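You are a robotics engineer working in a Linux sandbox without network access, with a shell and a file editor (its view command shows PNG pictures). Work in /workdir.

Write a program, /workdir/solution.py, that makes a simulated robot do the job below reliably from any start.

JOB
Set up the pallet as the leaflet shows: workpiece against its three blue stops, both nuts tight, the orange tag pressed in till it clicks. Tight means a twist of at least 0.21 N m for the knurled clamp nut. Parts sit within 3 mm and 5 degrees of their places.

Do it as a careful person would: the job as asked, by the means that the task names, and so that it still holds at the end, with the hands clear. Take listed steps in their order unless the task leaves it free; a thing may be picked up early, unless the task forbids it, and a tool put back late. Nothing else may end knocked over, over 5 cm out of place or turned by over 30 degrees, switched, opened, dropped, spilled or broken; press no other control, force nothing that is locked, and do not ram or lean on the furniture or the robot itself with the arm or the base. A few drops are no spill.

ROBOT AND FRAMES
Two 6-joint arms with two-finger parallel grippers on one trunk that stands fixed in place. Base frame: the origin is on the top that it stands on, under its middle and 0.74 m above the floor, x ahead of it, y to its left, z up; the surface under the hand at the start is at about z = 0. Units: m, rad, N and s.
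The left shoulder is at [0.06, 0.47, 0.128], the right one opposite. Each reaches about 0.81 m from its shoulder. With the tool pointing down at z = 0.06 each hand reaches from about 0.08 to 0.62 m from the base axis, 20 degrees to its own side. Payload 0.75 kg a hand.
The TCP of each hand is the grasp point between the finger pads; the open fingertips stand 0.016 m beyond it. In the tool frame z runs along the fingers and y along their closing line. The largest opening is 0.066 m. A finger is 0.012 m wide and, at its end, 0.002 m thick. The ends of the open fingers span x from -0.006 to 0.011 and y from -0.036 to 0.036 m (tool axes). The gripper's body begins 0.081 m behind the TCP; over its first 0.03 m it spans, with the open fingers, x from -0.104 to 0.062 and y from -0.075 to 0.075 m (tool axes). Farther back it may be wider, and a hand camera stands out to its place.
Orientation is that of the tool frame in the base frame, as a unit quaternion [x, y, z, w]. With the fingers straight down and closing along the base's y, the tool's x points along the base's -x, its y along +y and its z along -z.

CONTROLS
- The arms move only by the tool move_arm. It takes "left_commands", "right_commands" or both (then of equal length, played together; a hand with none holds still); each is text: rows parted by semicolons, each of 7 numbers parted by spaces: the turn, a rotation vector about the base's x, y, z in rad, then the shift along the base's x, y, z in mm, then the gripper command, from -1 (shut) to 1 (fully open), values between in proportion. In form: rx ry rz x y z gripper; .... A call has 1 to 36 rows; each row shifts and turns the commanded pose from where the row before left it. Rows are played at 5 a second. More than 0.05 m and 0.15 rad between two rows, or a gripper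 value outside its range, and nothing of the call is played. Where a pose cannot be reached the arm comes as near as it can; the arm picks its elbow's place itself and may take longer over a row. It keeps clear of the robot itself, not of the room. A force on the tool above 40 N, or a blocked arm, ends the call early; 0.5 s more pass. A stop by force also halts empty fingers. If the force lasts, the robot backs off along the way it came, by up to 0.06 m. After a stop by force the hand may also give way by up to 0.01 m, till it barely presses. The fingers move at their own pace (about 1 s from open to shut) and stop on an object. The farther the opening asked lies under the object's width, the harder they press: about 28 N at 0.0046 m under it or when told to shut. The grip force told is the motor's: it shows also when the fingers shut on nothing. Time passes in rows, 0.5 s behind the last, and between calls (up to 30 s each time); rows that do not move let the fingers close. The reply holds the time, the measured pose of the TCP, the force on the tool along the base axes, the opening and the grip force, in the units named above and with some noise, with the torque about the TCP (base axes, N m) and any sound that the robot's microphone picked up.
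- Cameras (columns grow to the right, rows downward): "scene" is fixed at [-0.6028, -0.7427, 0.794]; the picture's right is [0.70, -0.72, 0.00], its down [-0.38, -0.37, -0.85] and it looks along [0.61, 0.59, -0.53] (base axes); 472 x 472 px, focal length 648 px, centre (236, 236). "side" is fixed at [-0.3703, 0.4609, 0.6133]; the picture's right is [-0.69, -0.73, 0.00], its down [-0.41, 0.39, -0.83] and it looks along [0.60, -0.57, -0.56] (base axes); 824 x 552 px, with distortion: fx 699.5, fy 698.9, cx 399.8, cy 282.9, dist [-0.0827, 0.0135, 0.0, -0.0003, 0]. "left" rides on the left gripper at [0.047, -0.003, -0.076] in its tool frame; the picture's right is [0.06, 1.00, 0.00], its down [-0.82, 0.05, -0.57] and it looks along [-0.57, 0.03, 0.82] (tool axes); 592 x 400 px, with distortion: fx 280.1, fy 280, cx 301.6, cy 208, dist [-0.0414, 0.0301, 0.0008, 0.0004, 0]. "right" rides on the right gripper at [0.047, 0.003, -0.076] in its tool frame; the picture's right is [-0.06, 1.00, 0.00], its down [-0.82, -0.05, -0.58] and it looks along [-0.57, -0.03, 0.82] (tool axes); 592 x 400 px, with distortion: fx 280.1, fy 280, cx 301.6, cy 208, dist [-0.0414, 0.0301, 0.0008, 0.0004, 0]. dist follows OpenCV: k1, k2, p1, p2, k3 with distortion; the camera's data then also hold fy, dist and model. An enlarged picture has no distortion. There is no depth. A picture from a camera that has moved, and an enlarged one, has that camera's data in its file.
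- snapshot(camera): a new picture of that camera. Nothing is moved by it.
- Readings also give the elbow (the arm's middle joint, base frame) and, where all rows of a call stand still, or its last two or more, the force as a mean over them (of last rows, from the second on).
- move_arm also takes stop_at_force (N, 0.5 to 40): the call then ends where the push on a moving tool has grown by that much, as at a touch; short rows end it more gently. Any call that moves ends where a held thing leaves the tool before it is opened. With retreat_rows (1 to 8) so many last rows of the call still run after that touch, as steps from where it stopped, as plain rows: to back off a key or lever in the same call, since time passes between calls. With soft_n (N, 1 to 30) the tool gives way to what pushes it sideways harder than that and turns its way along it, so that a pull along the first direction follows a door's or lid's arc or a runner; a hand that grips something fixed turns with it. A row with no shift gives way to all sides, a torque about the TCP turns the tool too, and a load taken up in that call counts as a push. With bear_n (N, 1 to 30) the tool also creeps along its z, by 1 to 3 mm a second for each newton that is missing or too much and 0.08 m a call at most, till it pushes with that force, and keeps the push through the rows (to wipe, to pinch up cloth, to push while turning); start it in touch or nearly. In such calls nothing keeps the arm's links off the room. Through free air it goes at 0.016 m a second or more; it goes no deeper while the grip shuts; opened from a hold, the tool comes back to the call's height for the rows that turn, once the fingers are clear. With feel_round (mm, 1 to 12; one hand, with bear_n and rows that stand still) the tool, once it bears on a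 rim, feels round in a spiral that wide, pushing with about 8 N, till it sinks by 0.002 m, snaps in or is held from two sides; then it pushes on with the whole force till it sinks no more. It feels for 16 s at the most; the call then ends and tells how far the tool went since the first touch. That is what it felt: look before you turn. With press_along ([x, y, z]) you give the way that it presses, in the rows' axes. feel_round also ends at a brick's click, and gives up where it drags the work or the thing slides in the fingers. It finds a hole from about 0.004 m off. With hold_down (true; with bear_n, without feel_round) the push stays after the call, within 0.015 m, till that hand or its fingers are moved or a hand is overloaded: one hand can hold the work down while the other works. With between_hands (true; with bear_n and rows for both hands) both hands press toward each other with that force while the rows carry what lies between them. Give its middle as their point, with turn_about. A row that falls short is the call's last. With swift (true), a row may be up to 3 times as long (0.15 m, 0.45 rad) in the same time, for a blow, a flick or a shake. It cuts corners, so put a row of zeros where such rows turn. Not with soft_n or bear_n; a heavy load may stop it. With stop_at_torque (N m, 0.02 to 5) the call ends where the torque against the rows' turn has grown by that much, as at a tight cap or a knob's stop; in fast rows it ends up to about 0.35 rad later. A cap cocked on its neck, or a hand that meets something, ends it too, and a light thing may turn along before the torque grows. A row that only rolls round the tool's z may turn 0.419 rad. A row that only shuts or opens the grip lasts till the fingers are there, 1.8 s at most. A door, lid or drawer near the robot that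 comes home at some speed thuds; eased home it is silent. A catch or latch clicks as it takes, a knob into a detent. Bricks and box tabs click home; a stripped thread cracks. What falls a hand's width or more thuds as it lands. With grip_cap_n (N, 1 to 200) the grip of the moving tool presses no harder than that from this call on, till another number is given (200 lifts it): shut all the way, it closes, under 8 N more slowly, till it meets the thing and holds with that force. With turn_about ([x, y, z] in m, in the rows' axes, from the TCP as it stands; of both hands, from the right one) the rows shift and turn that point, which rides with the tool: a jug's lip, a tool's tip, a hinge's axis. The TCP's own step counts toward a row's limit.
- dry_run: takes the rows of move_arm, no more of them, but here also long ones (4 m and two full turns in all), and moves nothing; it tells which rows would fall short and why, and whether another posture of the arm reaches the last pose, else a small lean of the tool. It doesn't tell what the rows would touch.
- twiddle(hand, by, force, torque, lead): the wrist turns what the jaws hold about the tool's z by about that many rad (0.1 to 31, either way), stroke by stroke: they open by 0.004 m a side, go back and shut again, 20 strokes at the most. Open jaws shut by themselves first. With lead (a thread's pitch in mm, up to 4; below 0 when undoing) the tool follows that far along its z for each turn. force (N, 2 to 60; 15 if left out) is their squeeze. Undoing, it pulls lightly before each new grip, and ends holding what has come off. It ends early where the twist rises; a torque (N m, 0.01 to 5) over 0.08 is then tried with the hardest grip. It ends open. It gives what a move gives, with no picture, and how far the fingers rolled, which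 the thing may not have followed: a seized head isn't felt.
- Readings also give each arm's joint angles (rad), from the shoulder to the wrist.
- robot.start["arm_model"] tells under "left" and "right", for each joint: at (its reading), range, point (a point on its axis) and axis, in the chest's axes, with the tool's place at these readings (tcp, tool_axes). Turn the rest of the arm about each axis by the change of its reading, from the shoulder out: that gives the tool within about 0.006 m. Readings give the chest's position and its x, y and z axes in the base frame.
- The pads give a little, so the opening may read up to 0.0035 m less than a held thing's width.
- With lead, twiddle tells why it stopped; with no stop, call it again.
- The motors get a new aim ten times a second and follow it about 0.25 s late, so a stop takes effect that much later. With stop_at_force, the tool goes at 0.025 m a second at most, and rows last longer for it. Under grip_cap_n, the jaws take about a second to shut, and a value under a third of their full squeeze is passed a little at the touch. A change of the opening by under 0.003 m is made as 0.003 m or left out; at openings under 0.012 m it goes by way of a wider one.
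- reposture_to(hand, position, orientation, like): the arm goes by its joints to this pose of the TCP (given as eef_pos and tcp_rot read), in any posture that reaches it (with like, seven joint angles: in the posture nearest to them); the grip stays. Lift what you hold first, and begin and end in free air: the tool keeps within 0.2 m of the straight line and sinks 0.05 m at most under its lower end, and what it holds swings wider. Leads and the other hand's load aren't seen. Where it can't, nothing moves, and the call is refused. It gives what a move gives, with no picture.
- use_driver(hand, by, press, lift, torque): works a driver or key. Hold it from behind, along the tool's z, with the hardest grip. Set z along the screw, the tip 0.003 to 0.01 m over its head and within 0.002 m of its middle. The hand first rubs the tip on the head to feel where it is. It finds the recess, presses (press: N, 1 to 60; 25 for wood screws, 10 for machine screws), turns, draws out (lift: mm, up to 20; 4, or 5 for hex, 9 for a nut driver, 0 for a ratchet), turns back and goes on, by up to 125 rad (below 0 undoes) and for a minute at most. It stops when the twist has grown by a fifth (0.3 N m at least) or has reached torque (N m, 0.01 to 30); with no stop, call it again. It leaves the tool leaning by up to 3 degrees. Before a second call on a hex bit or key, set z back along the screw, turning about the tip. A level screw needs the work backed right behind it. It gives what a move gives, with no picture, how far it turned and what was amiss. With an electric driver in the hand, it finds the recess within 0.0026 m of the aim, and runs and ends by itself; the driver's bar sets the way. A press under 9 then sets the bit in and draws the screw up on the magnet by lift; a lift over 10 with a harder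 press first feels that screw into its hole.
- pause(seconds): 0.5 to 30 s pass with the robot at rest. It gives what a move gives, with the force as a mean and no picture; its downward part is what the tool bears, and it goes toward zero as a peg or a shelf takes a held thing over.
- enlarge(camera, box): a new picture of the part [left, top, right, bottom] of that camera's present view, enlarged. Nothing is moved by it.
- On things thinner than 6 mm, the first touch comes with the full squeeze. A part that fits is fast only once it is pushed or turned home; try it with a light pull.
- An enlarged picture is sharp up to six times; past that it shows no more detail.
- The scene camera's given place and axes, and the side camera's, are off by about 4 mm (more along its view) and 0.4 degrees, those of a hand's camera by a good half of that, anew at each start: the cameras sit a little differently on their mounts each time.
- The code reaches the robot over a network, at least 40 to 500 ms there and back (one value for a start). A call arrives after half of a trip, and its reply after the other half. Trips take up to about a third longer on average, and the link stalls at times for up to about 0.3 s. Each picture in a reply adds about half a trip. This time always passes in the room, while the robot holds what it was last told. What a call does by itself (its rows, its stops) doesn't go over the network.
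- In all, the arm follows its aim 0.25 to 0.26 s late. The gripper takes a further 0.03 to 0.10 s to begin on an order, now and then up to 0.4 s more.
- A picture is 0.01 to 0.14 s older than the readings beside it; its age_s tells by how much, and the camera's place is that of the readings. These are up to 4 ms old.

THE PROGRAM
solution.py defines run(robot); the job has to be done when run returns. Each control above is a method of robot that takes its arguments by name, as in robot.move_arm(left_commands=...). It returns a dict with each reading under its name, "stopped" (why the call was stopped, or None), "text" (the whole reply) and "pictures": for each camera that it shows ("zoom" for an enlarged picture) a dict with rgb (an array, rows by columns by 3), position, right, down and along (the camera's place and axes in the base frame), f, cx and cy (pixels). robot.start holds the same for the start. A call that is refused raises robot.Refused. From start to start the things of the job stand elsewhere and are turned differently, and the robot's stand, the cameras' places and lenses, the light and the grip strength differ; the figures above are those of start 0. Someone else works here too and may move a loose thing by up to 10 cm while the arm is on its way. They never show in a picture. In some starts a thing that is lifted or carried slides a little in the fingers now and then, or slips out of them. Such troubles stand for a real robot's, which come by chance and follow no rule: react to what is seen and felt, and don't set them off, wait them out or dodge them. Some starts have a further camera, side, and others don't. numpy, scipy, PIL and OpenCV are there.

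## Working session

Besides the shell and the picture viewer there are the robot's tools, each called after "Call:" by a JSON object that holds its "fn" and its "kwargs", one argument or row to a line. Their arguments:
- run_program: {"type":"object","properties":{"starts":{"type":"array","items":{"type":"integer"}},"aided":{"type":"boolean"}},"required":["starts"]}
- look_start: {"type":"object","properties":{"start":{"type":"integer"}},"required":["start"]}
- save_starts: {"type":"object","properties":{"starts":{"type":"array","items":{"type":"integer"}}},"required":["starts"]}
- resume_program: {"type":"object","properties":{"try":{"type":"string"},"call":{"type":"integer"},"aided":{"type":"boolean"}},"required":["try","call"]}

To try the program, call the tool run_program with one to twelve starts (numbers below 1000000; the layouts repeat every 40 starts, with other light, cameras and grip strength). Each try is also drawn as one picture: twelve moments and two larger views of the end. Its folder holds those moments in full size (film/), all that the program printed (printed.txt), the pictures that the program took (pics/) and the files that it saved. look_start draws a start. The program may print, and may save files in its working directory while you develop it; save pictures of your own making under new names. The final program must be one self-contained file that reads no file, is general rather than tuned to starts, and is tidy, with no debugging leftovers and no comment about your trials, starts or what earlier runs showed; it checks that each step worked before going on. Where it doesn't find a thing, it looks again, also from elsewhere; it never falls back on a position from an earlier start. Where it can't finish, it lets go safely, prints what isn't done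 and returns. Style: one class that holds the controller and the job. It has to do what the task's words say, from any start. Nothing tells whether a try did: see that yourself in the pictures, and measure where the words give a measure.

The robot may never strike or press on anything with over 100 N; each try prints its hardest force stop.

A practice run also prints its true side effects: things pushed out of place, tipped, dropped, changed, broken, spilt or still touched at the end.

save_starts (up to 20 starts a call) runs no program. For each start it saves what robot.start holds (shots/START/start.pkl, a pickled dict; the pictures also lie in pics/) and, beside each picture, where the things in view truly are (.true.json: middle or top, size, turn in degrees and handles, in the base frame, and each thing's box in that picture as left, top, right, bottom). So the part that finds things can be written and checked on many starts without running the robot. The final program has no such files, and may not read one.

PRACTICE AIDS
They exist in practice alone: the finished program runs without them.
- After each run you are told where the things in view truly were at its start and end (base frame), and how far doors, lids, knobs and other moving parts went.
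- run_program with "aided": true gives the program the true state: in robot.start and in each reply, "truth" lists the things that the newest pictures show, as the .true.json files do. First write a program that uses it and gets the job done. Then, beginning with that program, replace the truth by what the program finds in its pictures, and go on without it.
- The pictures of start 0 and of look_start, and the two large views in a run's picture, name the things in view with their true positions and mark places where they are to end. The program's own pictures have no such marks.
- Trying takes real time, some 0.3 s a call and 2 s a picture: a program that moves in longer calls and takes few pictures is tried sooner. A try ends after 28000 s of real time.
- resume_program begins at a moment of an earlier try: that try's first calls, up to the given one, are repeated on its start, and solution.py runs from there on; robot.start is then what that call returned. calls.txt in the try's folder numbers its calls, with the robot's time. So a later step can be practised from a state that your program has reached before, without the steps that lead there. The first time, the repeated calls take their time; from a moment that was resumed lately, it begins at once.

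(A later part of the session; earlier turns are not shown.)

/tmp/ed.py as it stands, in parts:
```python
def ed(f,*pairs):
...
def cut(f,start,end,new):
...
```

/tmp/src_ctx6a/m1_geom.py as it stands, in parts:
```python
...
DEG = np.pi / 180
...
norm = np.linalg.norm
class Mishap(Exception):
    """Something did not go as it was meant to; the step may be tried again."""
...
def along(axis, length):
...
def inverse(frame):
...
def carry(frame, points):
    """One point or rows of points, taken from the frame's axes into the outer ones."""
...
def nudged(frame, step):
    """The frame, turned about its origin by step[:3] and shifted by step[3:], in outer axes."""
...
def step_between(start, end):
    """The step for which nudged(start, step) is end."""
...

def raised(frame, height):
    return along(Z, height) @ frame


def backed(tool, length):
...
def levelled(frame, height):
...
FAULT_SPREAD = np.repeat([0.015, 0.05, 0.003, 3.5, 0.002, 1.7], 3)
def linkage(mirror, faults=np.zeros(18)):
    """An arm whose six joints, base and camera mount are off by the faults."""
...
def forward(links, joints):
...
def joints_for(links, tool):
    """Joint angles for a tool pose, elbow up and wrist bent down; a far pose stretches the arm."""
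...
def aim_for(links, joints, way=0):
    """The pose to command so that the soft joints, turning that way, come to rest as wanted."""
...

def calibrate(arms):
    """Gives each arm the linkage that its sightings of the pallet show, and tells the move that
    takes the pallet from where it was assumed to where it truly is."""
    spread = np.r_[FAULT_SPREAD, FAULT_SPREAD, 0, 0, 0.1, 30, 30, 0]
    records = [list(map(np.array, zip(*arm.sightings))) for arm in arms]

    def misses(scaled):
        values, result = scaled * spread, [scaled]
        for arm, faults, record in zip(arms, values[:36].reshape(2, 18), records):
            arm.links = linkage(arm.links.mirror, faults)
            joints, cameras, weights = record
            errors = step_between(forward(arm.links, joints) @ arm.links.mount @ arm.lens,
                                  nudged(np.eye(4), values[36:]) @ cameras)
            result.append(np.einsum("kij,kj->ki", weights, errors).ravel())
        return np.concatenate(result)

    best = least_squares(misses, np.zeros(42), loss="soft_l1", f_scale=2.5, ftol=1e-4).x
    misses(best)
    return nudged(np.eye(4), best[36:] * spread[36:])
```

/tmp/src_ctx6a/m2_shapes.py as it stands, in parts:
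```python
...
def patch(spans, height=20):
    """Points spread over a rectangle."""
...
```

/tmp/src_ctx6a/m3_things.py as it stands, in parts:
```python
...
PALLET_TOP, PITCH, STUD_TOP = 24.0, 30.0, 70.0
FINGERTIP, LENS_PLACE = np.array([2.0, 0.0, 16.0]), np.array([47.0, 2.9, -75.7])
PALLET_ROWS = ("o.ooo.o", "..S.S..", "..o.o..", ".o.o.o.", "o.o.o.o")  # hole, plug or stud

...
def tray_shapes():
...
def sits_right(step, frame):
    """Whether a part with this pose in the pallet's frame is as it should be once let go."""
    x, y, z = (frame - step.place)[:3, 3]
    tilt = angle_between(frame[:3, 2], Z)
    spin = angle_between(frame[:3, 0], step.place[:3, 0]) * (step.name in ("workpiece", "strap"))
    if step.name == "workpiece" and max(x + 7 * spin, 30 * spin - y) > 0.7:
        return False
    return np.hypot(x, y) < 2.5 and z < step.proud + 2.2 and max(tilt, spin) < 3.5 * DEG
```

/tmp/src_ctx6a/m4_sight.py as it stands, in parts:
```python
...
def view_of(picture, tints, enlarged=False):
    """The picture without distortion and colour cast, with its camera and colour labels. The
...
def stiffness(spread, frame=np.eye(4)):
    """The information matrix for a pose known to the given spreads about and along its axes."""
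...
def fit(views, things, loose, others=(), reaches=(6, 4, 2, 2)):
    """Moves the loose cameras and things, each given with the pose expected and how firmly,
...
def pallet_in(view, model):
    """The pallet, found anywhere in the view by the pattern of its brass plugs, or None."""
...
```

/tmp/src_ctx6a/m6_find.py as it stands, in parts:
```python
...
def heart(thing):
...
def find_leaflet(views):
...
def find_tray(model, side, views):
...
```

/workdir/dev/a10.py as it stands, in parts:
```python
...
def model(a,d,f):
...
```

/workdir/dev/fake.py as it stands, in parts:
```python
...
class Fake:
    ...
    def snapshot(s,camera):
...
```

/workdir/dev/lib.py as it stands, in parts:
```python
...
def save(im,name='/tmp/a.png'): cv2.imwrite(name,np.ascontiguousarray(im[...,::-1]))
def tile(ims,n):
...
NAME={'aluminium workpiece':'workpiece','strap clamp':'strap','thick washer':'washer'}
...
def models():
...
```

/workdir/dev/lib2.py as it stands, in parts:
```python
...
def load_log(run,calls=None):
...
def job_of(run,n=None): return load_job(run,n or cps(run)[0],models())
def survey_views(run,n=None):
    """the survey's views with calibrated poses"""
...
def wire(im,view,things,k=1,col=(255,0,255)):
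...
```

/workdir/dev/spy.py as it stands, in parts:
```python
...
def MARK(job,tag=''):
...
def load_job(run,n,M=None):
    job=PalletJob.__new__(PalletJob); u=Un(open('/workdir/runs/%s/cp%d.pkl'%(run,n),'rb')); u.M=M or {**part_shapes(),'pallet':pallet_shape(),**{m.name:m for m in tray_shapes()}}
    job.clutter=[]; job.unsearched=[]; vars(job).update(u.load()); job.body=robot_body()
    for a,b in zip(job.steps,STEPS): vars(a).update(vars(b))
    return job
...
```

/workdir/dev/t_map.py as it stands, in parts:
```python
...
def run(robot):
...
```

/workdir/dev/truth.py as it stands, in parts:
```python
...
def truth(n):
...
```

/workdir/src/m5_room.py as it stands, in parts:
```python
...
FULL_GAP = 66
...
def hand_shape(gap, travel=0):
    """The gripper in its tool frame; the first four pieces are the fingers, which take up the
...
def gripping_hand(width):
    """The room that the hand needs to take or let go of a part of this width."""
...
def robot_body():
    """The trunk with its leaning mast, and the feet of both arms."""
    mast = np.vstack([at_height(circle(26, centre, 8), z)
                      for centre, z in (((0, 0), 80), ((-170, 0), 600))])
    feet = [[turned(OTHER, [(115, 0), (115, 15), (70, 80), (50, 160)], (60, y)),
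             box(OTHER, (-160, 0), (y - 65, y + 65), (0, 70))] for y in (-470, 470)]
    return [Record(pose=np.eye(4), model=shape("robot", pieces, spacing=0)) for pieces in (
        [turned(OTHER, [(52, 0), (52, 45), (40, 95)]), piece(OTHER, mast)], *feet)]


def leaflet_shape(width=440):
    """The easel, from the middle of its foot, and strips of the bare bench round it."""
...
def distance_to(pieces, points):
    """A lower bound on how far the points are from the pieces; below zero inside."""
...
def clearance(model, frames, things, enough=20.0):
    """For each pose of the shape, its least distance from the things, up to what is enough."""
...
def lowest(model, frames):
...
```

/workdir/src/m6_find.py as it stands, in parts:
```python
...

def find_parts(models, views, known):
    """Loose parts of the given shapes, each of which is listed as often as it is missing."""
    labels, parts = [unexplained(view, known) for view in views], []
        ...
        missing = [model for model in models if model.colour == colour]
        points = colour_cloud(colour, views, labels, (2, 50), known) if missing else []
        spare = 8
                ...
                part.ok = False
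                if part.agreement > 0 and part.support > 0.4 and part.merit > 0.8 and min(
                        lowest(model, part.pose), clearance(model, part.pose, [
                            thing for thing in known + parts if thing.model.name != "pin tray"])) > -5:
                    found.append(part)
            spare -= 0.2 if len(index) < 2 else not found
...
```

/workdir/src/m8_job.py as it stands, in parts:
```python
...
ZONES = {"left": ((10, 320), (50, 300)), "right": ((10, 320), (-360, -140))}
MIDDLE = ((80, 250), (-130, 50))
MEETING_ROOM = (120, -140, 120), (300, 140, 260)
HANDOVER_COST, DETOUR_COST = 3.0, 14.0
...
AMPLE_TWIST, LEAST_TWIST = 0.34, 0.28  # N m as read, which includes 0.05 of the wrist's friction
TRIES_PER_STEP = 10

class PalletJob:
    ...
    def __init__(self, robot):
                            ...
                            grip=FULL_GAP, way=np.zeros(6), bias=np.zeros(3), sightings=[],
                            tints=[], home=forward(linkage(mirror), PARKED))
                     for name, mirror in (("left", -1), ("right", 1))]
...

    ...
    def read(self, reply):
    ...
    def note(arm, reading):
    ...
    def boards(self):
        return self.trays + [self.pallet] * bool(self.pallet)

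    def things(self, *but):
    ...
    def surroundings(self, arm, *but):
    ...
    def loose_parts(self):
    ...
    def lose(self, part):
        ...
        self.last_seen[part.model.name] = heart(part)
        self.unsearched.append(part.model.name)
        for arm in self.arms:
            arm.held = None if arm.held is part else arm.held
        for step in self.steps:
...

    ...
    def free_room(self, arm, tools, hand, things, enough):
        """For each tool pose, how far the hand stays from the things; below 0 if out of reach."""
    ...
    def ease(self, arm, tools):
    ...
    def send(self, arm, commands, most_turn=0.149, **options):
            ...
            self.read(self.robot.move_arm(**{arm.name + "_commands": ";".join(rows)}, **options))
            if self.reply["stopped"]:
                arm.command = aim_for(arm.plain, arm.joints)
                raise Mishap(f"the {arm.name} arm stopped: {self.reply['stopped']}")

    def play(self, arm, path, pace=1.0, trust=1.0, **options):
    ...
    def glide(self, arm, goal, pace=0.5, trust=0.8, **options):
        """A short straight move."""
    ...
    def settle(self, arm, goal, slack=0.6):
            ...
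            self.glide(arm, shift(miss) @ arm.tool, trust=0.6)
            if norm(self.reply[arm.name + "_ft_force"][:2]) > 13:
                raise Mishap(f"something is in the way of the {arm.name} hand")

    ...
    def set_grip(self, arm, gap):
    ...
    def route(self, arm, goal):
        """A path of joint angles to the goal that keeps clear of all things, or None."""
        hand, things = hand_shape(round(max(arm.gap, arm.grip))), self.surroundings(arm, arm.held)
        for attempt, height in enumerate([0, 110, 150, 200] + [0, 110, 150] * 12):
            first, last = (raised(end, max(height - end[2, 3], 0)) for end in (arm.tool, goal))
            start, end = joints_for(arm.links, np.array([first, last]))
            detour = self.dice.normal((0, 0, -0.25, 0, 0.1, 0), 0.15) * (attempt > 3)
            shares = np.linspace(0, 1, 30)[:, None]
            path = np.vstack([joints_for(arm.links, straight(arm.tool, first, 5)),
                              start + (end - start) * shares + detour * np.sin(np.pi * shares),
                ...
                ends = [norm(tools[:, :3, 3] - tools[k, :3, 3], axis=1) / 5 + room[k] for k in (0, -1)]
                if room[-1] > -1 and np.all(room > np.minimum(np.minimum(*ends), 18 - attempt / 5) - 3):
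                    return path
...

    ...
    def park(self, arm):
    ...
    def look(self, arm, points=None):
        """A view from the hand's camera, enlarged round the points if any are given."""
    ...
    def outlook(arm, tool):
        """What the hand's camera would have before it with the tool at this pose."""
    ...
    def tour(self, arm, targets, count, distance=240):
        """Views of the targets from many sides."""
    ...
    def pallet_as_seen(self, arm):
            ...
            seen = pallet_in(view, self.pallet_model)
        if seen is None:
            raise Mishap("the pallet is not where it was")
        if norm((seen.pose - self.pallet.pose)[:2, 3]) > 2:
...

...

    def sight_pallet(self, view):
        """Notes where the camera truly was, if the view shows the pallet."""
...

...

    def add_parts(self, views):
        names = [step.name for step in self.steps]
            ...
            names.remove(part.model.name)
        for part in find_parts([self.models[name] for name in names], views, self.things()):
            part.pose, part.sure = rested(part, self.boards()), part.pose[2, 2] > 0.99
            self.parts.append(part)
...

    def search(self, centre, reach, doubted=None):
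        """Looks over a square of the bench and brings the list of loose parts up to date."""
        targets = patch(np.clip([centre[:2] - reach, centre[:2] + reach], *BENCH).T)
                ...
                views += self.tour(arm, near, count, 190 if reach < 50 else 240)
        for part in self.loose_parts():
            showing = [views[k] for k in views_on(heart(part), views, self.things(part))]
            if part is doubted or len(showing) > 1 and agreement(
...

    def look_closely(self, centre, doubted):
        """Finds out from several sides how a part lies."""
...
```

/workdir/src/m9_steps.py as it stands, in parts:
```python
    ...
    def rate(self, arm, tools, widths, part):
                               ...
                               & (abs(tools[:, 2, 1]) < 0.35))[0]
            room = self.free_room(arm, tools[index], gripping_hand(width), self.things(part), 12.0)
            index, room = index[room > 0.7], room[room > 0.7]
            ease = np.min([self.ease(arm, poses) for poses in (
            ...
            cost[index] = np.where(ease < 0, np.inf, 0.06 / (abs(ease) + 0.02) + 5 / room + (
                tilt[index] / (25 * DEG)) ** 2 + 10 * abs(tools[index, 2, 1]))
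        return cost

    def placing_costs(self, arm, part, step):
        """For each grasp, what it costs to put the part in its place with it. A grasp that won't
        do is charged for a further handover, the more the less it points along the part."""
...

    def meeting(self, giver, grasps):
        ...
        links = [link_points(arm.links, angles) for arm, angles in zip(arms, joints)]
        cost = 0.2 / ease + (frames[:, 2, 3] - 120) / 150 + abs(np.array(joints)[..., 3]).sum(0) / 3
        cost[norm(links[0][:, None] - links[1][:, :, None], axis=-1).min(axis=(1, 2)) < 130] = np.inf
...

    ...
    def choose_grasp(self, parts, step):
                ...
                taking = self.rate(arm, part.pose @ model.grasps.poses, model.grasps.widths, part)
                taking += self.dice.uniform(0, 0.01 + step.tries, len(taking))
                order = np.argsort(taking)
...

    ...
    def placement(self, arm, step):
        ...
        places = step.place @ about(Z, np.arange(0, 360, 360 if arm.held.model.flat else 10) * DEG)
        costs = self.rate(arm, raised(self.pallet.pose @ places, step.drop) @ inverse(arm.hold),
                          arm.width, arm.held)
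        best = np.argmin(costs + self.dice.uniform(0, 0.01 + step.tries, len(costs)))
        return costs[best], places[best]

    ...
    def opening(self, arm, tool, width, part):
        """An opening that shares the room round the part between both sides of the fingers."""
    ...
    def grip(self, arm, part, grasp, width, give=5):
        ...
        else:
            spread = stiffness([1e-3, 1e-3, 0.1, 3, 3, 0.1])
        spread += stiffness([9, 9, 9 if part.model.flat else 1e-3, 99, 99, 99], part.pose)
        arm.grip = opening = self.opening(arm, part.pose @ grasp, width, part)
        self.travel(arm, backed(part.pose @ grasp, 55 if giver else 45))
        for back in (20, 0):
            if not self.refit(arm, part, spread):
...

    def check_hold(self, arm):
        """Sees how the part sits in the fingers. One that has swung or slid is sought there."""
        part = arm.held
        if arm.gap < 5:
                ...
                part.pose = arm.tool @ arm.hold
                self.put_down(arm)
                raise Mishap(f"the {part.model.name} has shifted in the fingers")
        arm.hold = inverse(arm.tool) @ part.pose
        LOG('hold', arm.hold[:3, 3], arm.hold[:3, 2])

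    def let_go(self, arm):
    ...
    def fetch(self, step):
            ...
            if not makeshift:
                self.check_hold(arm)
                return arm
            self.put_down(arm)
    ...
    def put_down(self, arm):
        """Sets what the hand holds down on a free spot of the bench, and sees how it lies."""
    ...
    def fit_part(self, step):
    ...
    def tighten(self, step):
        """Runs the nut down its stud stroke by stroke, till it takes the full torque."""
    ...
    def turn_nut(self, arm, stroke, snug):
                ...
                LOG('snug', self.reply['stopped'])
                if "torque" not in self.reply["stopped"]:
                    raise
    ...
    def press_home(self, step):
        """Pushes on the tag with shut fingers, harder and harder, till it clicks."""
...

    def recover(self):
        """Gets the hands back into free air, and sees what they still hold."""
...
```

```bash
cd /workdir; cp -r src /tmp/src_ctx7a; cat dev/plan.py | head -40; cat > /tmp/e.py <<'E'
exec(open('dev/ed.py').read())
cut('m1_geom.py','def calibrate(arms):',None,'''def calibrate(arms, boards):
    """Gives each arm the linkage that its sightings of the boards show, and moves the boards on
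    the bench to where they truly are. A sighting holds the camera's pose against its board."""
    spread = np.r_[FAULT_SPREAD, FAULT_SPREAD, np.tile([0, 0, 0.1, 30, 30, 0], len(boards))]
    records = [list(map(np.array, zip(*arm.sightings))) for arm in arms]
    assumed = np.array([board.pose for board in boards])

    def misses(scaled):
        values, result = scaled * spread, [scaled]
        frames = nudged(assumed, values[36:].reshape(-1, 6))
        for board, frame in zip(boards, frames):
            board.pose = frame
        for arm, faults, record in zip(arms, values[:36].reshape(2, 18), records):
            arm.links = linkage(arm.links.mirror, faults)
            numbers, joints, cameras, weights = record
            errors = step_between(forward(arm.links, joints) @ arm.links.mount @ arm.lens,
                                  frames[numbers] @ cameras)
            result.append(np.einsum("kij,kj->ki", weights, errors).ravel())
        return np.concatenate(result)

    misses(least_squares(misses, np.zeros(len(spread)), loss="soft_l1", f_scale=2.5, ftol=1e-5).x)
''')
cut('m8_job.py','    def sight_pallet(self, view):','    def add_parts(self, views):','''    def sight(self, view, number, seen, reaches):
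        """Notes where the camera truly was, from about where it has seen one of the boards."""
        board = self.boards()[number]
        true = Record(**{**vars(view), "pose": board.pose @ inverse(seen) @ view.pose})
        firmness = fit([true], [board], [(true, true.pose, stiffness([0.02] * 3 + [8] * 3))],
                       self.things(board), reaches)
        doubt = 3 * np.linalg.inv(firmness) + np.diag(np.repeat([0.0005, 0.3], 3) ** 2)
        if board.support > 0.6 and board.shown > 400:
            view.arm.sightings.append((number, view.joints, inverse(board.pose) @ true.pose,
                                       np.linalg.cholesky(np.linalg.inv(doubt)).T))

    def learn(self, views):
        """Works out from the sightings how the arms are off."""
        if min(len(arm.sightings) for arm in self.arms) < 3:
            raise Mishap("the pallet was not seen well enough")
        calibrate(self.arms, self.boards())
        for arm in self.arms:
            self.note(arm, arm.reading)
        for view in views:
            view.pose = self.outlook(view.arm, forward(view.arm.links, view.joints)).pose

    def find_boards(self, views):
        """Finds the pallet and the trays, which also serve to calibrate the arms."""
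        found = [(view, seen.pose) for view in views if (seen := pallet_in(view, self.pallet_model))]
        frames = np.array([frame for _, frame in found]).reshape(-1, 4, 4)
        for view, frame in sorted(found, key=lambda pair: -alike(pair[1], frames).sum()):
            self.pallet = self.pallet or Record(model=self.pallet_model,
                                                pose=levelled(frame, PALLET_TOP))
            if alike(self.pallet.pose, frame):
                self.sight(view, 0, frame, (2,))
        self.learn(views)
        trays = [find_tray(model, side, views) for model, side in zip(tray_shapes(), (1, -1))]
        self.trays = [tray for tray in trays if tray]
        for number, tray in enumerate(self.trays, 1):
            for view in views:
                self.sight(view, number, tray.pose, (12, 8, 5, 3, 2, 2))
        self.learn(views)

    def survey(self):
        """Looks over the bench with both hands, and finds all that is on it."""
        views, self.pallet, self.trays = [], None, []
        for arm in self.arms:
            arm.sightings = []
            views += self.tour(arm, patch(MIDDLE), 5) + self.tour(arm, patch(ZONES[arm.name]), 7)
        self.park(self.arms[1])
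        self.find_boards(views)
        scene = view_of(self.robot.snapshot(camera="scene")["pictures"]["scene"], [])
        self.leaflet = find_leaflet(views + [scene]) or self.leaflet
        self.add_parts(views)
        self.views = views

''')
ed('m8_job.py','return self.trays + [self.pallet] * bool(self.pallet)','return [self.pallet] * bool(self.pallet) + self.trays')
ed('m1_geom.py','''def raised(frame, height):''','''def alike(frame, others, angle=20 * DEG, distance=110):
    """Whether poses are roughly the same."""
    step = step_between(frame, others)
    return (norm(step[..., :3], axis=-1) < angle) & (norm(step[..., 3:], axis=-1) < distance)


def raised(frame, height):''')
E
cat dev/ed.py; grep -n "alike" src/*.py | head
```

```text
exec(open('/workdir/dev/lib2.py').read())
def check(run):
    J=job_of(run); J.unsearched=[]; s=int(run.split('start')[1]); T=truth(s); out=[]
    names=[p.model.name for p in J.parts]
    miss={n:c-names.count(n) for n,c in COUNT.items() if c!=names.count(n)}
    errs=[]
    for p in J.parts:
        tt=[t for t in T if NAME.get(t['name'],t['name'])==p.model.name]
        if tt:
            c=carry(p.pose,p.model.centre); t=min(tt,key=lambda t:norm(np.array(t['centre'])*1000-c))
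            e=norm(np.array(t['centre'])*1000-c); tl=angle_between(p.pose[:3,2],Z)/DEG
            if e>5 or abs(tl-t['tilt'])>8: errs.append('%s e%.0f tilt %.0f/%.0f at %s'%(p.model.name,e,tl,t['tilt'],c.round()))
    print(run,'missing',miss,errs)
    for st in J.steps:
        P=[p for p in J.loose_parts() if p.model.name==st.name]
        if not P: continue
        try:
            c=J.choose_grasp(P,st); p=c.part
            tl=angle_between(p.pose[:3,2],Z)/DEG
            out.append('%s:%s%.0f%s'%(st.name.split()[-1],c.arm.name[0],c.cost,'' if tl<10 else '[T%.0f %d,%d]'%(tl,*heart(p)[:2])))
        except Mishap:
            p=P[0]; out.append('%s:NONE[T%.0f %d,%d,%d]'%(st.name,angle_between(p.pose[:3,2],Z)/DEG,*heart(p)))
        st.part=p; p.pose=J.pallet.pose@st.place
    print('   ',' '.join(out),flush=True)
if __name__=='__main__':
    for r in sys.argv[1:]: check(r)
def ed(f,*pairs):
    p='/workdir/src/'+f; s=open(p).read()
    for a,b in zip(pairs[::2],pairs[1::2]):
        assert s.count(a)==1,(f,s.count(a),a); s=s.replace(a,b)
    open(p,'w').write(s)
def cut(f,start,end,new):
    p='/workdir/src/'+f; s=open(p).read(); assert s.count(start)==1,(start,s.count(start)); a=s.index(start); b=s.index(end,a+1) if end else len(s)
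    open(p,'w').write(s[:a]+new+s[b:])
src/m4_sight.py:172:    alike = np.maximum(EVIDENCE[line.colours[:, None], labels], 0)
src/m4_sight.py:176:    merit = (np.sqrt(peak) * (peak >= np.maximum(before, after)) * (0.4 + alike[:, 1:-9])
src/m4_sight.py:177:             * (1.6 - alike[:, 9:-1]) * np.exp(-(steps[5:-5] / reach) ** 2))
src/m8_job.py:243:            alike = np.exp(-(angle_between(rays, rays[best]) / 0.6) ** 2)
src/m8_job.py:244:            wanted *= 1 - worth[best] * (0.4 + 0.6 * alike)
src/m9_steps.py:57:            alike = grasps.widths[index] == own
src/m9_steps.py:58:            room[alike] = room_between(grasps.poses[index[alike]], own, grasp, width)
```

```bash
cd /workdir; sed -i 's/def alike(/def resembles(/; s/-alike(pair/-resembles(pair/; s/if alike(self/if resembles(self/' /tmp/e.py; python3 /tmp/e.py; cat > dev/e12.py <<'E'
exec(open('/workdir/dev/lib2.py').read())
import time
def redo(run):
    J0=job_of(run); J,V=survey_views(run); s=int(run.split('start')[1]); T=truth(s)
    for a in J.arms: a.links=linkage(a.plain.mirror); a.sightings=[]
    for v in V: v.pose=J.outlook(v.arm,forward(v.arm.links,v.joints)).pose
    J.pallet=None; J.trays=[]; J.parts=[]; J.leaflet=Record(model=leaflet_shape(720),pose=along(X,310))
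    t=time.time(); J.find_boards(V); t=time.time()-t
    J.leaflet=J0.leaflet if s!=23 else J.leaflet
    J.add_parts(V)
    def errs(J):
        E={1:[],-1:[]}
        for p in J.parts:
            tt=[t for t in T if NAME.get(t['name'],t['name'])==p.model.name]
            if tt:
                c=carry(p.pose,p.model.centre); e=min((np.array(t['centre'])*1000-c for t in tt),key=norm); E[int(np.sign(c[1]))].append(norm(e[:2]))
        return ' '.join('%.1f/%.1f'%(np.mean(e),max(e)) for e in E.values() if e)+' n%d sup %.2f'%(len(J.parts),np.mean([p.support for p in J.parts]))
    o=[]
    for a in J.arms:
        e=np.array([step_between(forward(a.links,q)@a.links.mount@a.lens,J.boards()[n].pose@c) for n,q,c,w in a.sightings]); N=np.array([s[0] for s in a.sightings])
        o.append('%s %s z%.1f/%.1f'%(np.bincount(N).tolist(),np.round(a.links.offsets*1000).astype(int).tolist(),e[N==0,5].std(),e[N>0,5].std() if (N>0).any() else 0))
    print(s,'old',errs(J0),'new',errs(J),*o,'%.0fs'%t,flush=True)
def LOG(*a): pass
for r in sys.argv[1:]: redo(r)
E
(python3 dev/e12.py 033_start{8,23,1,2,4,5} > /tmp/a.txt 2>&1 &  python3 dev/e12.py 033_start{7,10,11,17,18,32} > /tmp/b.txt 2>&1; wait); cat /tmp/a.txt /tmp/b.txt
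```

```text
8 old 1.6/2.2 3.3/3.7 n18 sup 0.80 new 1.7/2.2 3.4/3.7 n18 sup 0.79 [5, 3] [4, 0, 1, 6, -3, 12] z0.2/3.7 [9] [5, -3, 0, -28, 12, -31] z0.5/0.0 8s
23 old 163.6/283.0 209.8/291.8 n17 sup 0.76 new 4.7/5.6 6.4/7.0 n17 sup 0.81 [6, 2] [0, -4, 7, 6, 7, 99] z1.0/1.4 [8] [-15, -2, -2, 35, 38, 51] z0.8/0.0 7s
1 old 3.7/5.8 1.3/1.6 n18 sup 0.82 new 4.0/4.9 1.1/1.6 n18 sup 0.81 [5, 5] [-26, -7, 5, 49, 41, 8] z0.5/1.7 [9] [12, 6, -2, 0, -19, 66] z0.6/0.0 12s
2 old 5.3/5.6 4.6/5.2 n18 sup 0.83 new 5.4/5.7 4.7/5.3 n18 sup 0.83 [5] [-15, 1, 1, 48, 27, 26] z0.5/0.0 [8] [-10, -1, 0, 37, 26, -13] z0.5/0.0 10s
4 old 2.2/3.2 2.6/3.2 n18 sup 0.85 new 2.0/2.7 2.1/2.7 n18 sup 0.85 [5, 3] [-12, -9, 4, 17, 24, 10] z0.4/1.4 [9] [19, -5, -6, -46, -19, -34] z0.7/0.0 9s
5 old 2.0/2.4 2.7/3.2 n18 sup 0.81 new 2.9/3.2 3.0/3.5 n18 sup 0.83 [5, 4] [26, 5, 8, -83, 1, -12] z0.6/3.9 [7] [23, -4, 17, -70, -7, 13] z0.7/0.0 8s
7 old 4.3/4.6 4.5/4.7 n18 sup 0.84 new 4.2/4.6 4.4/4.6 n18 sup 0.84 [6, 1] [-3, -6, 2, 0, -21, -21] z0.3/0.0 [9] [-7, -2, 5, 25, -25, 7] z0.6/0.0 10s
10 old 4.5/4.6 3.9/4.5 n18 sup 0.84 new 4.9/5.1 4.1/4.8 n18 sup 0.84 [5, 2] [-6, -1, 5, 16, 20, -28] z0.5/0.4 [7] [-13, 2, -3, 46, 20, -40] z0.3/0.0 8s
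11 old 2.9/4.3 6.7/7.6 n18 sup 0.84 new 3.0/4.4 6.8/7.7 n18 sup 0.83 [6, 1] [6, 0, -9, 10, -3, -53] z0.3/0.0 [8] [2, -1, 7, -42, 35, 47] z0.6/0.0 10s
17 old 0.7/0.9 1.0/1.1 n18 sup 0.85 new 0.5/0.7 0.8/1.0 n18 sup 0.85 [7, 4] [-19, 7, 8, 65, -12, -18] z0.6/0.6 [7] [-13, -8, 0, 39, -11, -3] z0.2/0.0 11s
18 old 2.9/3.1 2.5/2.8 n18 sup 0.84 new 2.8/3.0 2.5/2.8 n18 sup 0.82 [7, 1] [-1, 7, -4, 6, -2, 52] z0.3/0.0 [7] [8, 0, -3, -32, -10, -24] z0.3/0.0 7s
32 old 3.3/3.7 3.1/3.3 n18 sup 0.82 new 3.2/3.6 2.9/3.1 n18 sup 0.83 [7, 4] [-9, -2, -6, 34, 6, -35] z1.0/4.7 [8] [12, -7, -1, -45, -8, -22] z0.4/0.0 8s
```

```bash
cd /workdir; cp /tmp/src_ctx7a/m1_geom.py /tmp/src_ctx7a/m8_job.py src/; cat > /tmp/e.py <<'E'
exec(open('dev/ed.py').read())
cut('m8_job.py','    def sight_pallet(self, view):','    def add_parts(self, views):','''    def sight_pallet(self, view, seen):
        """Notes where the camera truly was, from the pose at which it has seen the pallet."""
        true = Record(**{**vars(view), "pose": self.pallet.pose @ inverse(seen) @ view.pose})
        firmness = fit([true], [self.pallet], [(true, true.pose, stiffness([0.05] * 3 + [20] * 3))],
                       reaches=(2,))
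        doubt = 3 * np.linalg.inv(firmness) + np.diag(np.repeat([0.0005, 0.3], 3) ** 2)
        view.arm.sightings.append((view.joints, true.pose,
                                   np.linalg.cholesky(np.linalg.inv(doubt)).T))

    def find_pallet(self, views):
        """Finds the pallet where most views agree that it is, and learns how the arms are off."""
        found = [(view, seen.pose) for view in views if (seen := pallet_in(view, self.pallet_model))]
        frames = np.array([frame for _, frame in found])
        for view, frame in sorted(found, key=lambda pair: -resembles(pair[1], frames).sum()):
            self.pallet = self.pallet or Record(model=self.pallet_model,
                                                pose=levelled(frame, PALLET_TOP))
            if resembles(self.pallet.pose, frame):
                self.sight_pallet(view, frame)
        if min(len(arm.sightings) for arm in self.arms) < 3:
            raise Mishap("the pallet was not seen well enough")
        self.pallet.pose = calibrate(self.arms) @ self.pallet.pose
        for arm in self.arms:
            self.note(arm, arm.reading)
        for view in views:
            view.pose = self.outlook(view.arm, forward(view.arm.links, view.joints)).pose

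    def survey(self):
        """Looks over the bench with both hands, and finds all that is on it."""
        views, self.pallet, self.trays = [], None, []
        for arm in self.arms:
            arm.sightings = []
            views += self.tour(arm, patch(MIDDLE), 5) + self.tour(arm, patch(ZONES[arm.name]), 7)
        self.park(self.arms[1])
        self.find_pallet(views)
        scene = view_of(self.robot.snapshot(camera="scene")["pictures"]["scene"], [])
        self.leaflet = find_leaflet(views + [scene]) or self.leaflet
        trays = [find_tray(model, side, views) for model, side in zip(tray_shapes(), (1, -1))]
        self.trays = [tray for tray in trays if tray]
        self.add_parts(views)
        self.views = views

''')
ed('m1_geom.py','''def raised(frame, height):''','''def resembles(frame, others, angle=20 * DEG, distance=120):
    """Whether poses are roughly the same."""
    step = step_between(frame, others)
    return (norm(step[..., :3], axis=-1) < angle) & (norm(step[..., 3:], axis=-1) < distance)


def raised(frame, height):''')
E
python3 /tmp/e.py; awk '$1>=78 && $1<=101' runs/033_start8/trace.txt | cut -c1-150; rm -f /tmp/a.png; python3 - <<'E'
exec(open('/workdir/dev/lib2.py').read())
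L=load_log('033_start8',range(80,134))['looks']
print([l[0] for l in L if 78<l[0]<140])
ims=[]
for l in L:
    if l[0] in (95,96,97,98,99,130,132):
        v=l[1]; im=np.clip(v.rgb,0,255).astype(np.uint8).copy()
        T=[Record(model=models()[n],pose=p) for n,p in l[2] if n=='rest pad']
        wire(im,v,T); wire(im,v,[Record(model=hand_shape(round(l[4])),pose=l[3])],col=(0,255,255)) if 0 else 0
        ims.append(cv2.resize(im,(450,304)))
save(tile(ims,2),'/tmp/a.png')
E
```

```text
78 t136 refit rest pad 0.84 0.68 85 [ 0.15 -0.1  -0.    0.05 -0.35  0.87]
78 t136 misfit rest pad [ 0.1   0.15 -0.    0.35  0.05  0.87]
78 t136 CP done rest pad
86 t161 found rest pad [107.28  78.43   9.91] [-0.07 -1.   -0.02] 0.81 0.54
95 t185 found rest pad [ 77.77 291.94   8.5 ] [ 0.  0. -1.] 0.85 0.65
95 t185 choice left 15.4 [[  0.48  -0.13   0.87] [ -4.12   1.1  -18.89]] [[  0.25   0.43  -0.87] [ 75.64 288.25  32.89]]
97 t195 refit rest pad 0.89 0.58 85 [-0.   -0.01  0.   -0.1  -0.37 -0.32]
99 t197 refit rest pad 0.92 0.61 84 [ 0.    0.01  0.    0.43  0.44 -0.4 ]
101 t200 grip left rest pad 10 0.0 26.0
[80, 82, 84, 86, 88, 90, 93, 95, 97, 99, 107, 109, 111, 113, 115, 117, 119, 121, 123, 125, 128, 130, 132]
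```

View /tmp/a.png

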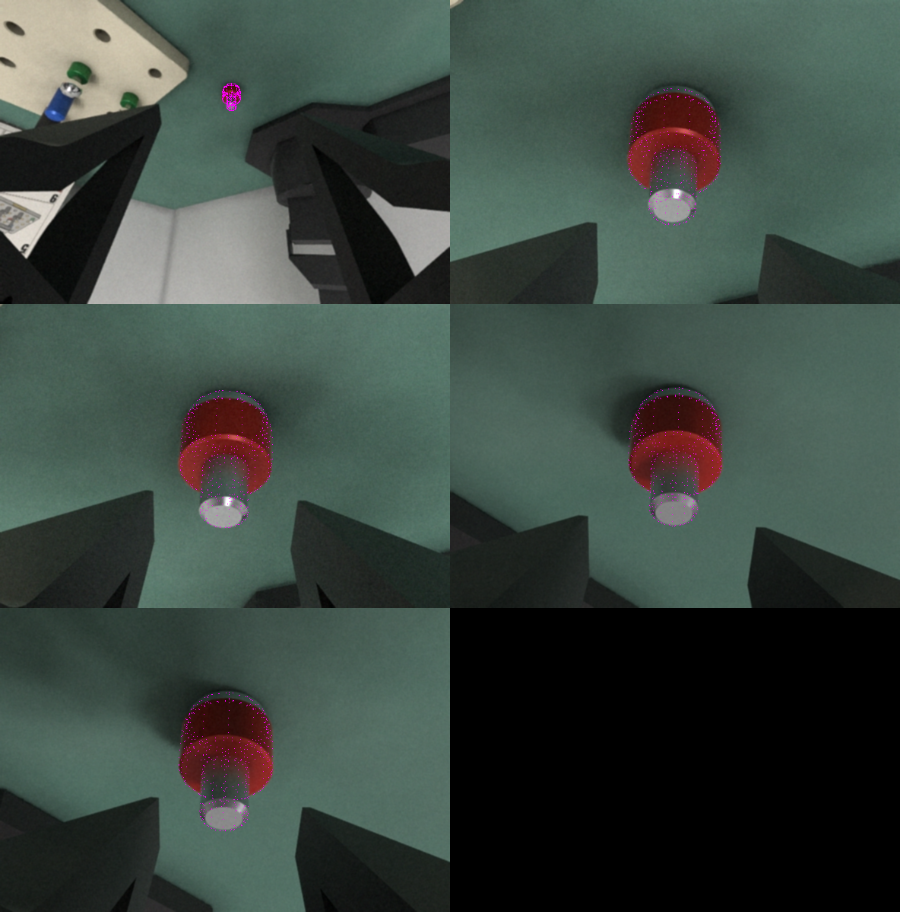

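```bash
cd /workdir; cat > /tmp/e.py <<'E'
exec(open('dev/ed.py').read())
ed('m5_room.py','[(115, 0), (115, 15), (70, 80), (50, 160)]','[(115, 0), (115, 15), (90, 80), (80, 210)]')
ed('m3_things.py','''PALLET_ROWS =''','''SIGHT_LINE = np.linspace(LENS_PLACE, FINGERTIP, 11)[2:8]
PALLET_ROWS =''')
ed('m6_find.py','''def find_parts(models, views, known):
    """Loose parts of the given shapes, each of which is listed as often as it is missing."""''',
'''def has_room(part, things):
    """Whether the part could be where it seems to be. Shanks and studs may share room with it."""
    for thing in things:
        if thing.model.name in ("pallet", "pin tray"):
            gap = distance_to(thing.model.pieces[:1], carry(inverse(thing.pose), heart(part))) - 4
        else:
            gap = clearance(part.model, part.pose, [thing])[0]
        if gap < -5:
            return False
    return lowest(part.model, part.pose) > -5


def find_parts(models, views, known, top):
    """Loose parts of the given shapes, each of which is listed as often as it is missing. They
    are sought up to the height of top."""''',
'(2, 50), known)','(2, top), known)',
'''                if part.agreement > 0 and part.support > 0.4 and part.merit > 0.8 and min(
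                        lowest(model, part.pose), clearance(model, part.pose, [
                            thing for thing in known + parts if thing.model.name != "pin tray"])) > -5:
''','''                if (part.agreement > 0 and part.support > 0.4 and part.merit > 0.8
                        and has_room(part, known + parts)):
''')
ed('m8_job.py',
'MEETING_ROOM = (120, -140, 120), (300, 140, 260)','MEETING_ROOM = (160, -140, 110), (300, 140, 250)',
'TRIES_PER_STEP = 10','TRIES_PER_STEP = 14',
'tints=[], home=','tints=[], barred=[], home=',
'''            if self.reply["stopped"]:
                arm.command = aim_for(arm.plain, arm.joints)
                raise Mishap(f"the {arm.name} arm stopped: {self.reply['stopped']}")
''','''            barred = "out of reach" in self.reply["text"]
            arm.barred += [arm.tool] * barred
            if barred or self.reply["stopped"]:
                arm.command = aim_for(arm.plain, arm.joints)
                raise Mishap(f"{arm.name} arm: {self.reply['stopped'] or 'out of reach'}")
''',
'''            if norm(self.reply[arm.name + "_ft_force"][:2]) > 13:
''','''            if norm(np.multiply(self.reply[arm.name + "_ft_force"], (1, 1, 0.8))) > 13:
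''',
'''            first, last = (raised(end, max(height - end[2, 3], 0)) for end in (arm.tool, goal))
            start, end = joints_for(arm.links, np.array([first, last]))
            detour = self.dice.normal((0, 0, -0.25, 0, 0.1, 0), 0.15) * (attempt > 3)
''','''            first, last = (raised(end, max(height - end[2, 3], 0)) for end in (arm.tool, goal))
            start, end = joints_for(arm.links, np.array([first, last]))
            drawn_in = self.dice.uniform(0, 0.7) * (attempt % 2)
            detour = self.dice.normal((0, -drawn_in, drawn_in - 0.25, 0, 0.1, 0), 0.15) * (attempt > 3)
''',
'''        for attempt, height in enumerate([0, 110, 150, 200] + [0, 110, 150] * 12):
''','''        low = 110 if arm.held and clearance(arm.held.model, arm.held.pose, things)[0] < 1 else 0
        for attempt, height in enumerate([low, 110, 150, 200] + [low, 110, 150] * 20):
''','18 - attempt / 5) - 3)','18 - attempt / 7) - 3)',
'''        if seen is None:
            raise''','''        if seen is None or not resembles(self.pallet.pose, seen.pose, 45 * DEG):
            raise''',
'''        for part in find_parts([self.models[name] for name in names], views, self.things()):
''','''        for part in find_parts([self.models[name] for name in names], views, self.things(),
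                               PALLET_TOP + STUD_TOP if self.parts else 50):
''',
'"""Looks over a square of the bench and brings the list of loose parts up to date."""','"""Looks over a square of the bench and brings the list of parts up to date."""',
'''        for part in self.loose_parts():
            showing =''','''        if not views:
            raise Mishap("no place to look from")
        for part in self.parts:
            showing =''')
ed('m9_steps.py',
'''            room = self.free_room(arm, tools[index], gripping_hand(width), self.things(part), 12.0)
''','''            hand, as_read = gripping_hand(width), forward(arm.plain, joints_for(arm.links, tools[index]))
            room = np.minimum(self.free_room(arm, tools[index], hand, self.things(part), 12.0),
                              clearance(hand, as_read, self.body) - 4)
''',
'''10 * abs(tools[index, 2, 1]))
        return cost
''','''10 * abs(tools[index, 2, 1]))
        sight = carry(inverse(self.pallet.pose) @ tools, SIGHT_LINE)
        cost += 2.5 * (distance_to(self.pallet.model.pieces[1:], sight).min(axis=1) < 6)
        return cost + sum(20 * resembles(barred, tools, 15 * DEG, 45) for barred in arm.barred)
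''',
'(frames[:, 2, 3] - 120) / 150','(frames[:, 2, 3] - 120) / 100',
'taking += self.dice.uniform(0, 0.01 + step.tries, len(taking))','taking += self.whim(step, len(taking))',
'best = np.argmin(costs + self.dice.uniform(0, 0.01 + step.tries, len(costs)))','best = np.argmin(costs + self.whim(step, len(costs)))',
'raised(self.pallet.pose @ places, step.drop) @ inverse(arm.hold)','raised(self.pallet.pose @ places, step.drop + 1.5) @ inverse(arm.hold)',
'''    def placing_costs(self''','''    def whim(self, step, count):
        """Chance costs, so that a step that has failed is not tried the same way again."""
        return self.dice.uniform(0, 0.01 + min(step.tries, 3), count)

    def placing_costs(self''',
'[1e-3, 1e-3, 0.1, 3, 3, 0.1]','[1e-3, 1e-3, 0.1, 3, 3, 0.3]',
'''        arm.grip = opening = self.opening(arm, part.pose @ grasp, width, part)
''','''        opening = self.opening(arm, part.pose @ grasp, width, part)
        self.set_grip(arm, opening)
''',
'''    def check_hold(self, arm):
        """Sees how the part sits in the fingers. One that has swung or slid is sought there."""
''','''    def see_hold(self, arm):
        """Sees how the part sits in the fingers, and tells whether that could be made out. One
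        that has swung or slid is sought there."""
''',
'''                self.put_down(arm)
                raise Mishap(f"the {part.model.name} has shifted in the fingers")
        arm.hold = inverse(arm.tool) @ part.pose
        LOG('hold', arm.hold[:3, 3], arm.hold[:3, 2])
''','''                return False
        arm.hold = inverse(arm.tool) @ part.pose
        LOG('hold', arm.hold[:3, 3], arm.hold[:3, 2])
        return True

    def check_hold(self, arm):
        if not self.see_hold(arm):
            raise Mishap(f"the {arm.held.model.name} is not to be made out in the fingers")
''',
'''                self.check_hold(arm)
                LOG('down\'''','''                self.see_hold(arm)
                LOG('down\'''',
'''                if "torque" not in self.reply["stopped"]:''','''                if "torque" not in str(self.reply["stopped"]):''')
cut('m9_steps.py','    def recover(self):',None,'''    def recover(self, step):
        """Gets the hands back into free air. A part is put down if it is unclear how it is held,
        or if the step fails time after time; then its place gets a fresh look."""
        self.read(self.robot.pause(seconds=1))
        for arm in sorted(self.arms, key=lambda arm: bool(arm.held)):
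            if not arm.held and arm.grip < arm.gap - 3:
                self.set_grip(arm, min(arm.gap + 8, FULL_GAP))
            goal = raised(arm.tool, 45) if arm.held else backed(arm.tool, 45)
            hand, things = hand_shape(round(arm.gap)), self.surroundings(arm, arm.held)
            near = min(clearance(hand, arm.tool, things, 30.0)[0], lowest(hand, arm.tool) - 30) < 30
            if near and self.ease(arm, goal) > -0.1 and clearance(hand, goal, things)[0] > 0:
                self.glide(arm, goal)
            if not arm.held:
                self.park(arm)
            elif not self.see_hold(arm) or step.tries % 3 == 0:
                self.put_down(arm)
                self.look_closely((self.pallet.pose @ step.place)[:3, 3], None)

    def carry_out(self, step):
        """One step. Before the pads get covered, and at the end, all on the pallet is checked."""
        if not self.parts:
            self.survey()
        if step.part is None:
            self.fit_part(step)
        if step.name == "nut":
            self.tighten(step)
        if step.name == "tag":
            self.press_home(step)
        step.done = True
        following = self.next_step()
        if following is None or following.name == "workpiece":
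            self.search(self.pallet.pose[:3, 3], 70)

    def next_step(self):
        return next((step for step in self.steps if not step.done), None)

    def work(self):
        """Does the steps in their order, each till it has worked or its tries are used up."""
        troubles = Mishap, ValueError, self.robot.Refused
        while (step := self.next_step()) and step.tries < TRIES_PER_STEP:
            try:
                self.carry_out(step)
                MARK(self, 'done ' + step.name)
            except troubles as trouble:
                print(f"{step.name}: {trouble}")
                MARK(self, 'mishap ' + str(trouble) + ('' if isinstance(trouble, Mishap) else traceback.format_exc()[-600:]))
                step.tries += 1
                try:
                    self.recover(step)
                except troubles as trouble:
                    print(f"{step.name}: {trouble}")
                    LOG('further ' + str(trouble) + ('' if isinstance(trouble, Mishap) else traceback.format_exc()[-600:]))
        for arm in self.arms:
            if arm.held:
                with suppress(*troubles):
                    self.put_down(arm)
            with suppress(*troubles):
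                self.park(arm)
        undone = [step.name for step in self.steps if not step.done]
        print("Not done: " + ", ".join(undone) if undone else "The pallet is set up.")
''')
ed('m8_job.py','''        self.unsearched.append(part.model.name)
''','''        self.unsearched.append(part.model.name)
        LOG('lost', part.model.name, heart(part))
''')
E
python3 /tmp/e.py; sed -i 's/    for a,b in zip(job.steps,STEPS): vars(a).update(vars(b))/&\n    for a in job.arms: a.barred=getattr(a,"barred",[])/' dev/spy.py
python3 - <<'E'
import pickle,time
exec(open('/workdir/dev/lib2.py').read())
J=job_of('033_start11',261); a=J.arms[1]
for k in range(5):
    t=time.time(); print(J.route(a,a.home) is not None,round(time.time()-t,1),end='; ')
E
python3 dev/plan.py 033_start{1,8,10} 030_start9
```

```text
True 0.1; True 0.1; True 0.0; True 0.1; True 0.1; 033_start1 missing {} ['heel post e6 tilt 89/90 at [233. 291.   9.]']
    pad:l13 pad:l12 pad:l34 pin:l4 pin:l8 pin:l4 ball:l32 ball:l9 post:l28 post:l16[T89 232,289] workpiece:r4 strap:r5 strap:r7 washer:r5 washer:r7 nut:r4 nut:r5 tag:l31
033_start8 missing {} ['rest pad e2 tilt 101/90 at [107.  84.  11.]']
    pad:l13 pad:l19[T101 106,79] pad:l18[T176 77,291] pin:l4 pin:l7 pin:l3 ball:l32 ball:l8 post:l28 post:l6 workpiece:r4 strap:r6 strap:r7 washer:r5 washer:r7 nut:r4 nut:r4 tag:l31
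033_start10 missing {} []
    pad:l12 pad:l12 pad:l32 pin:l4 pin:l7 pin:l3 ball:l32 ball:l9 post:l28 post:l7 workpiece:r4 strap:r6 strap:r8 washer:r5 washer:r10 nut:r4 nut:r6 tag:l31
030_start9 missing {} ['strap e8 tilt 0/0 at [ 127. -244.   19.]', 'strap e8 tilt 0/0 at [ 122. -284.   19.]', 'stop pin e8 tilt 0/0 at [190. 129.  31.]', 'stop pin e8 tilt 0/0 at [190. 175.  31.]', 'stop pin e9 tilt 0/0 at [191. 256.  22.]', 'rest pad e8 tilt 0/0 at [ 62. 114.  13.]', 'rest pad e8 tilt 0/0 at [ 98. 129.  22.]', 'rest pad e8 tilt 0/0 at [ 98. 175.  22.]', 'datum ball e8 tilt 0/0 at [ 62. 174.  22.]', 'datum ball e8 tilt 0/0 at [144. 175.  31.]', 'heel post e8 tilt 0/0 at [236. 176.  39.]', 'heel post e8 tilt 0/0 at [236. 222.  39.]', 'washer e8 tilt 0/0 at [  62. -204.   24.]', 'workpiece e7 tilt 0/0 at [ 223. -277.   25.]', 'washer e7 tilt 0/0 at [  50. -308.   24.]']
    pad:l11 pad:l16 pad:l16 pin:l3 pin:l4 pin:l5 ball:l10 ball:l32 post:l28 post:l28 workpiece:r4 strap:r5 strap:r7 washer:r5 washer:r7 nut:r4 nut:r5 tag:l31[T54 235,85]
```

```bash
cd /workdir; for s in 10 2; do grep -E "choice|handover|placing|done" runs/033_start$s/trace.txt | awk '{ if ($3=="choice") printf "%s:%s ", substr($4,1,1),$5; else if ($3=="handover") printf "H%s ",$4; else if ($3=="placing") printf "P%s%s ",substr($4,1,1),$5; else printf "[%s]\n",$NF}' | tr '\n' ' '; echo; done; python3 - <<'E'
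exec(open('/workdir/dev/lib2.py').read())
J=job_of('033_start10')
for k,st in enumerate(J.steps):
    p=[p for p in J.loose_parts() if p.model.name==st.name][0]
    o=[]
    for a in J.arms:
        c=J.placing_costs(a,p,st); o.append('%s %.1f'%(a.name[0],c.min()))
    print(st.name,(J.pallet.pose@st.place)[:2,3].round(),*o,end=' | ')
    st.part=p; p.pose=J.pallet.pose@st.place
E
```

```text
l:6.1 Pl2.8 [pad] l:6.3 Pl2.1 [pad] l:10.0 Pl8.1 [pad] l:2.2 Pl0.8 [pin] l:2.3 Pl1.0 [pin] l:2.4 Pl0.7 [pin] l:11.0 Pl2.7 [ball] l:8.5 Pl1.6 [ball] l:2.5 Pl1.1 [post] l:2.7 Pl0.9 [post] r:3.2 Pr1.5 [workpiece] r:4.7 Pr1.3 [strap] r:4.9 Pr1.4 [strap] r:5.2 Pr3.7 [washer] r:6.5 r:7.1 Pr1.1 [washer] r:3.0 Pr0.7 [nut] r:3.6 Pr0.9 [nut] l:7.2 H23.3 H7.7 Pl3.0 [tag] 
l:6.1 Pl1.6 l:4.5 Pl2.7 [pad] l:6.4 Pl5.0 l:12.5 H24.1 H7.8 Pl2.3 [pad] l:inf l:4.7 Pl2.5 [pad] l:2.2 Pl0.8 [pin] l:2.5 Pl1.0 [pin] l:10.4 H3.9 Pr0.7 [pin] l:11.0 Pl3.3 [ball] l:8.2 Pl2.9 [ball] l:2.5 Pl1.1 [post] l:11.3 H5.6 Pr0.9 [post] r:3.1 Pr1.6 [workpiece] r:4.6 Pr1.8 [strap] r:4.7 Pr1.2 [strap] r:5.1 Pr2.3 [washer] r:5.6 H24.3 H8.6 Pr3.6 [washer] r:2.9 Pr0.8 [nut] r:3.2 Pr0.8 [nut] r:7.5 Pr1.6 [tag] 
rest pad [171. -40.] l 8.8 r 4.7 | rest pad [141. -10.] l 8.1 r 6.0 | rest pad [141. -70.] l 15.6 r 4.3 | stop pin [201. -10.] l 2.7 r 2.3 | stop pin [201. -70.] l 5.2 r 1.8 | stop pin [171.  20.] l 2.1 r 2.8 | datum ball [ 201. -130.] l 15.5 r 4.0 | datum ball [81. 50.] l 4.3 r 15.5 | heel post [ 81. -70.] l 14.9 r 2.1 | heel post [ 81. -10.] l 6.1 r 3.8 | workpiece [164. -38.] l 14.8 r 2.9 | strap [111. -70.] l 15.3 r 2.9 | strap [111. -10.] l 15.3 r 3.5 | washer [111. -70.] l 7.3 r 3.8 | washer [111. -10.] l 5.5 r 4.3 | nut [111. -70.] l 3.8 r 2.2 | nut [111. -10.] l 2.6 r 2.4 | tag [  81. -130.] l 15.6 r 2.8 | 
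```

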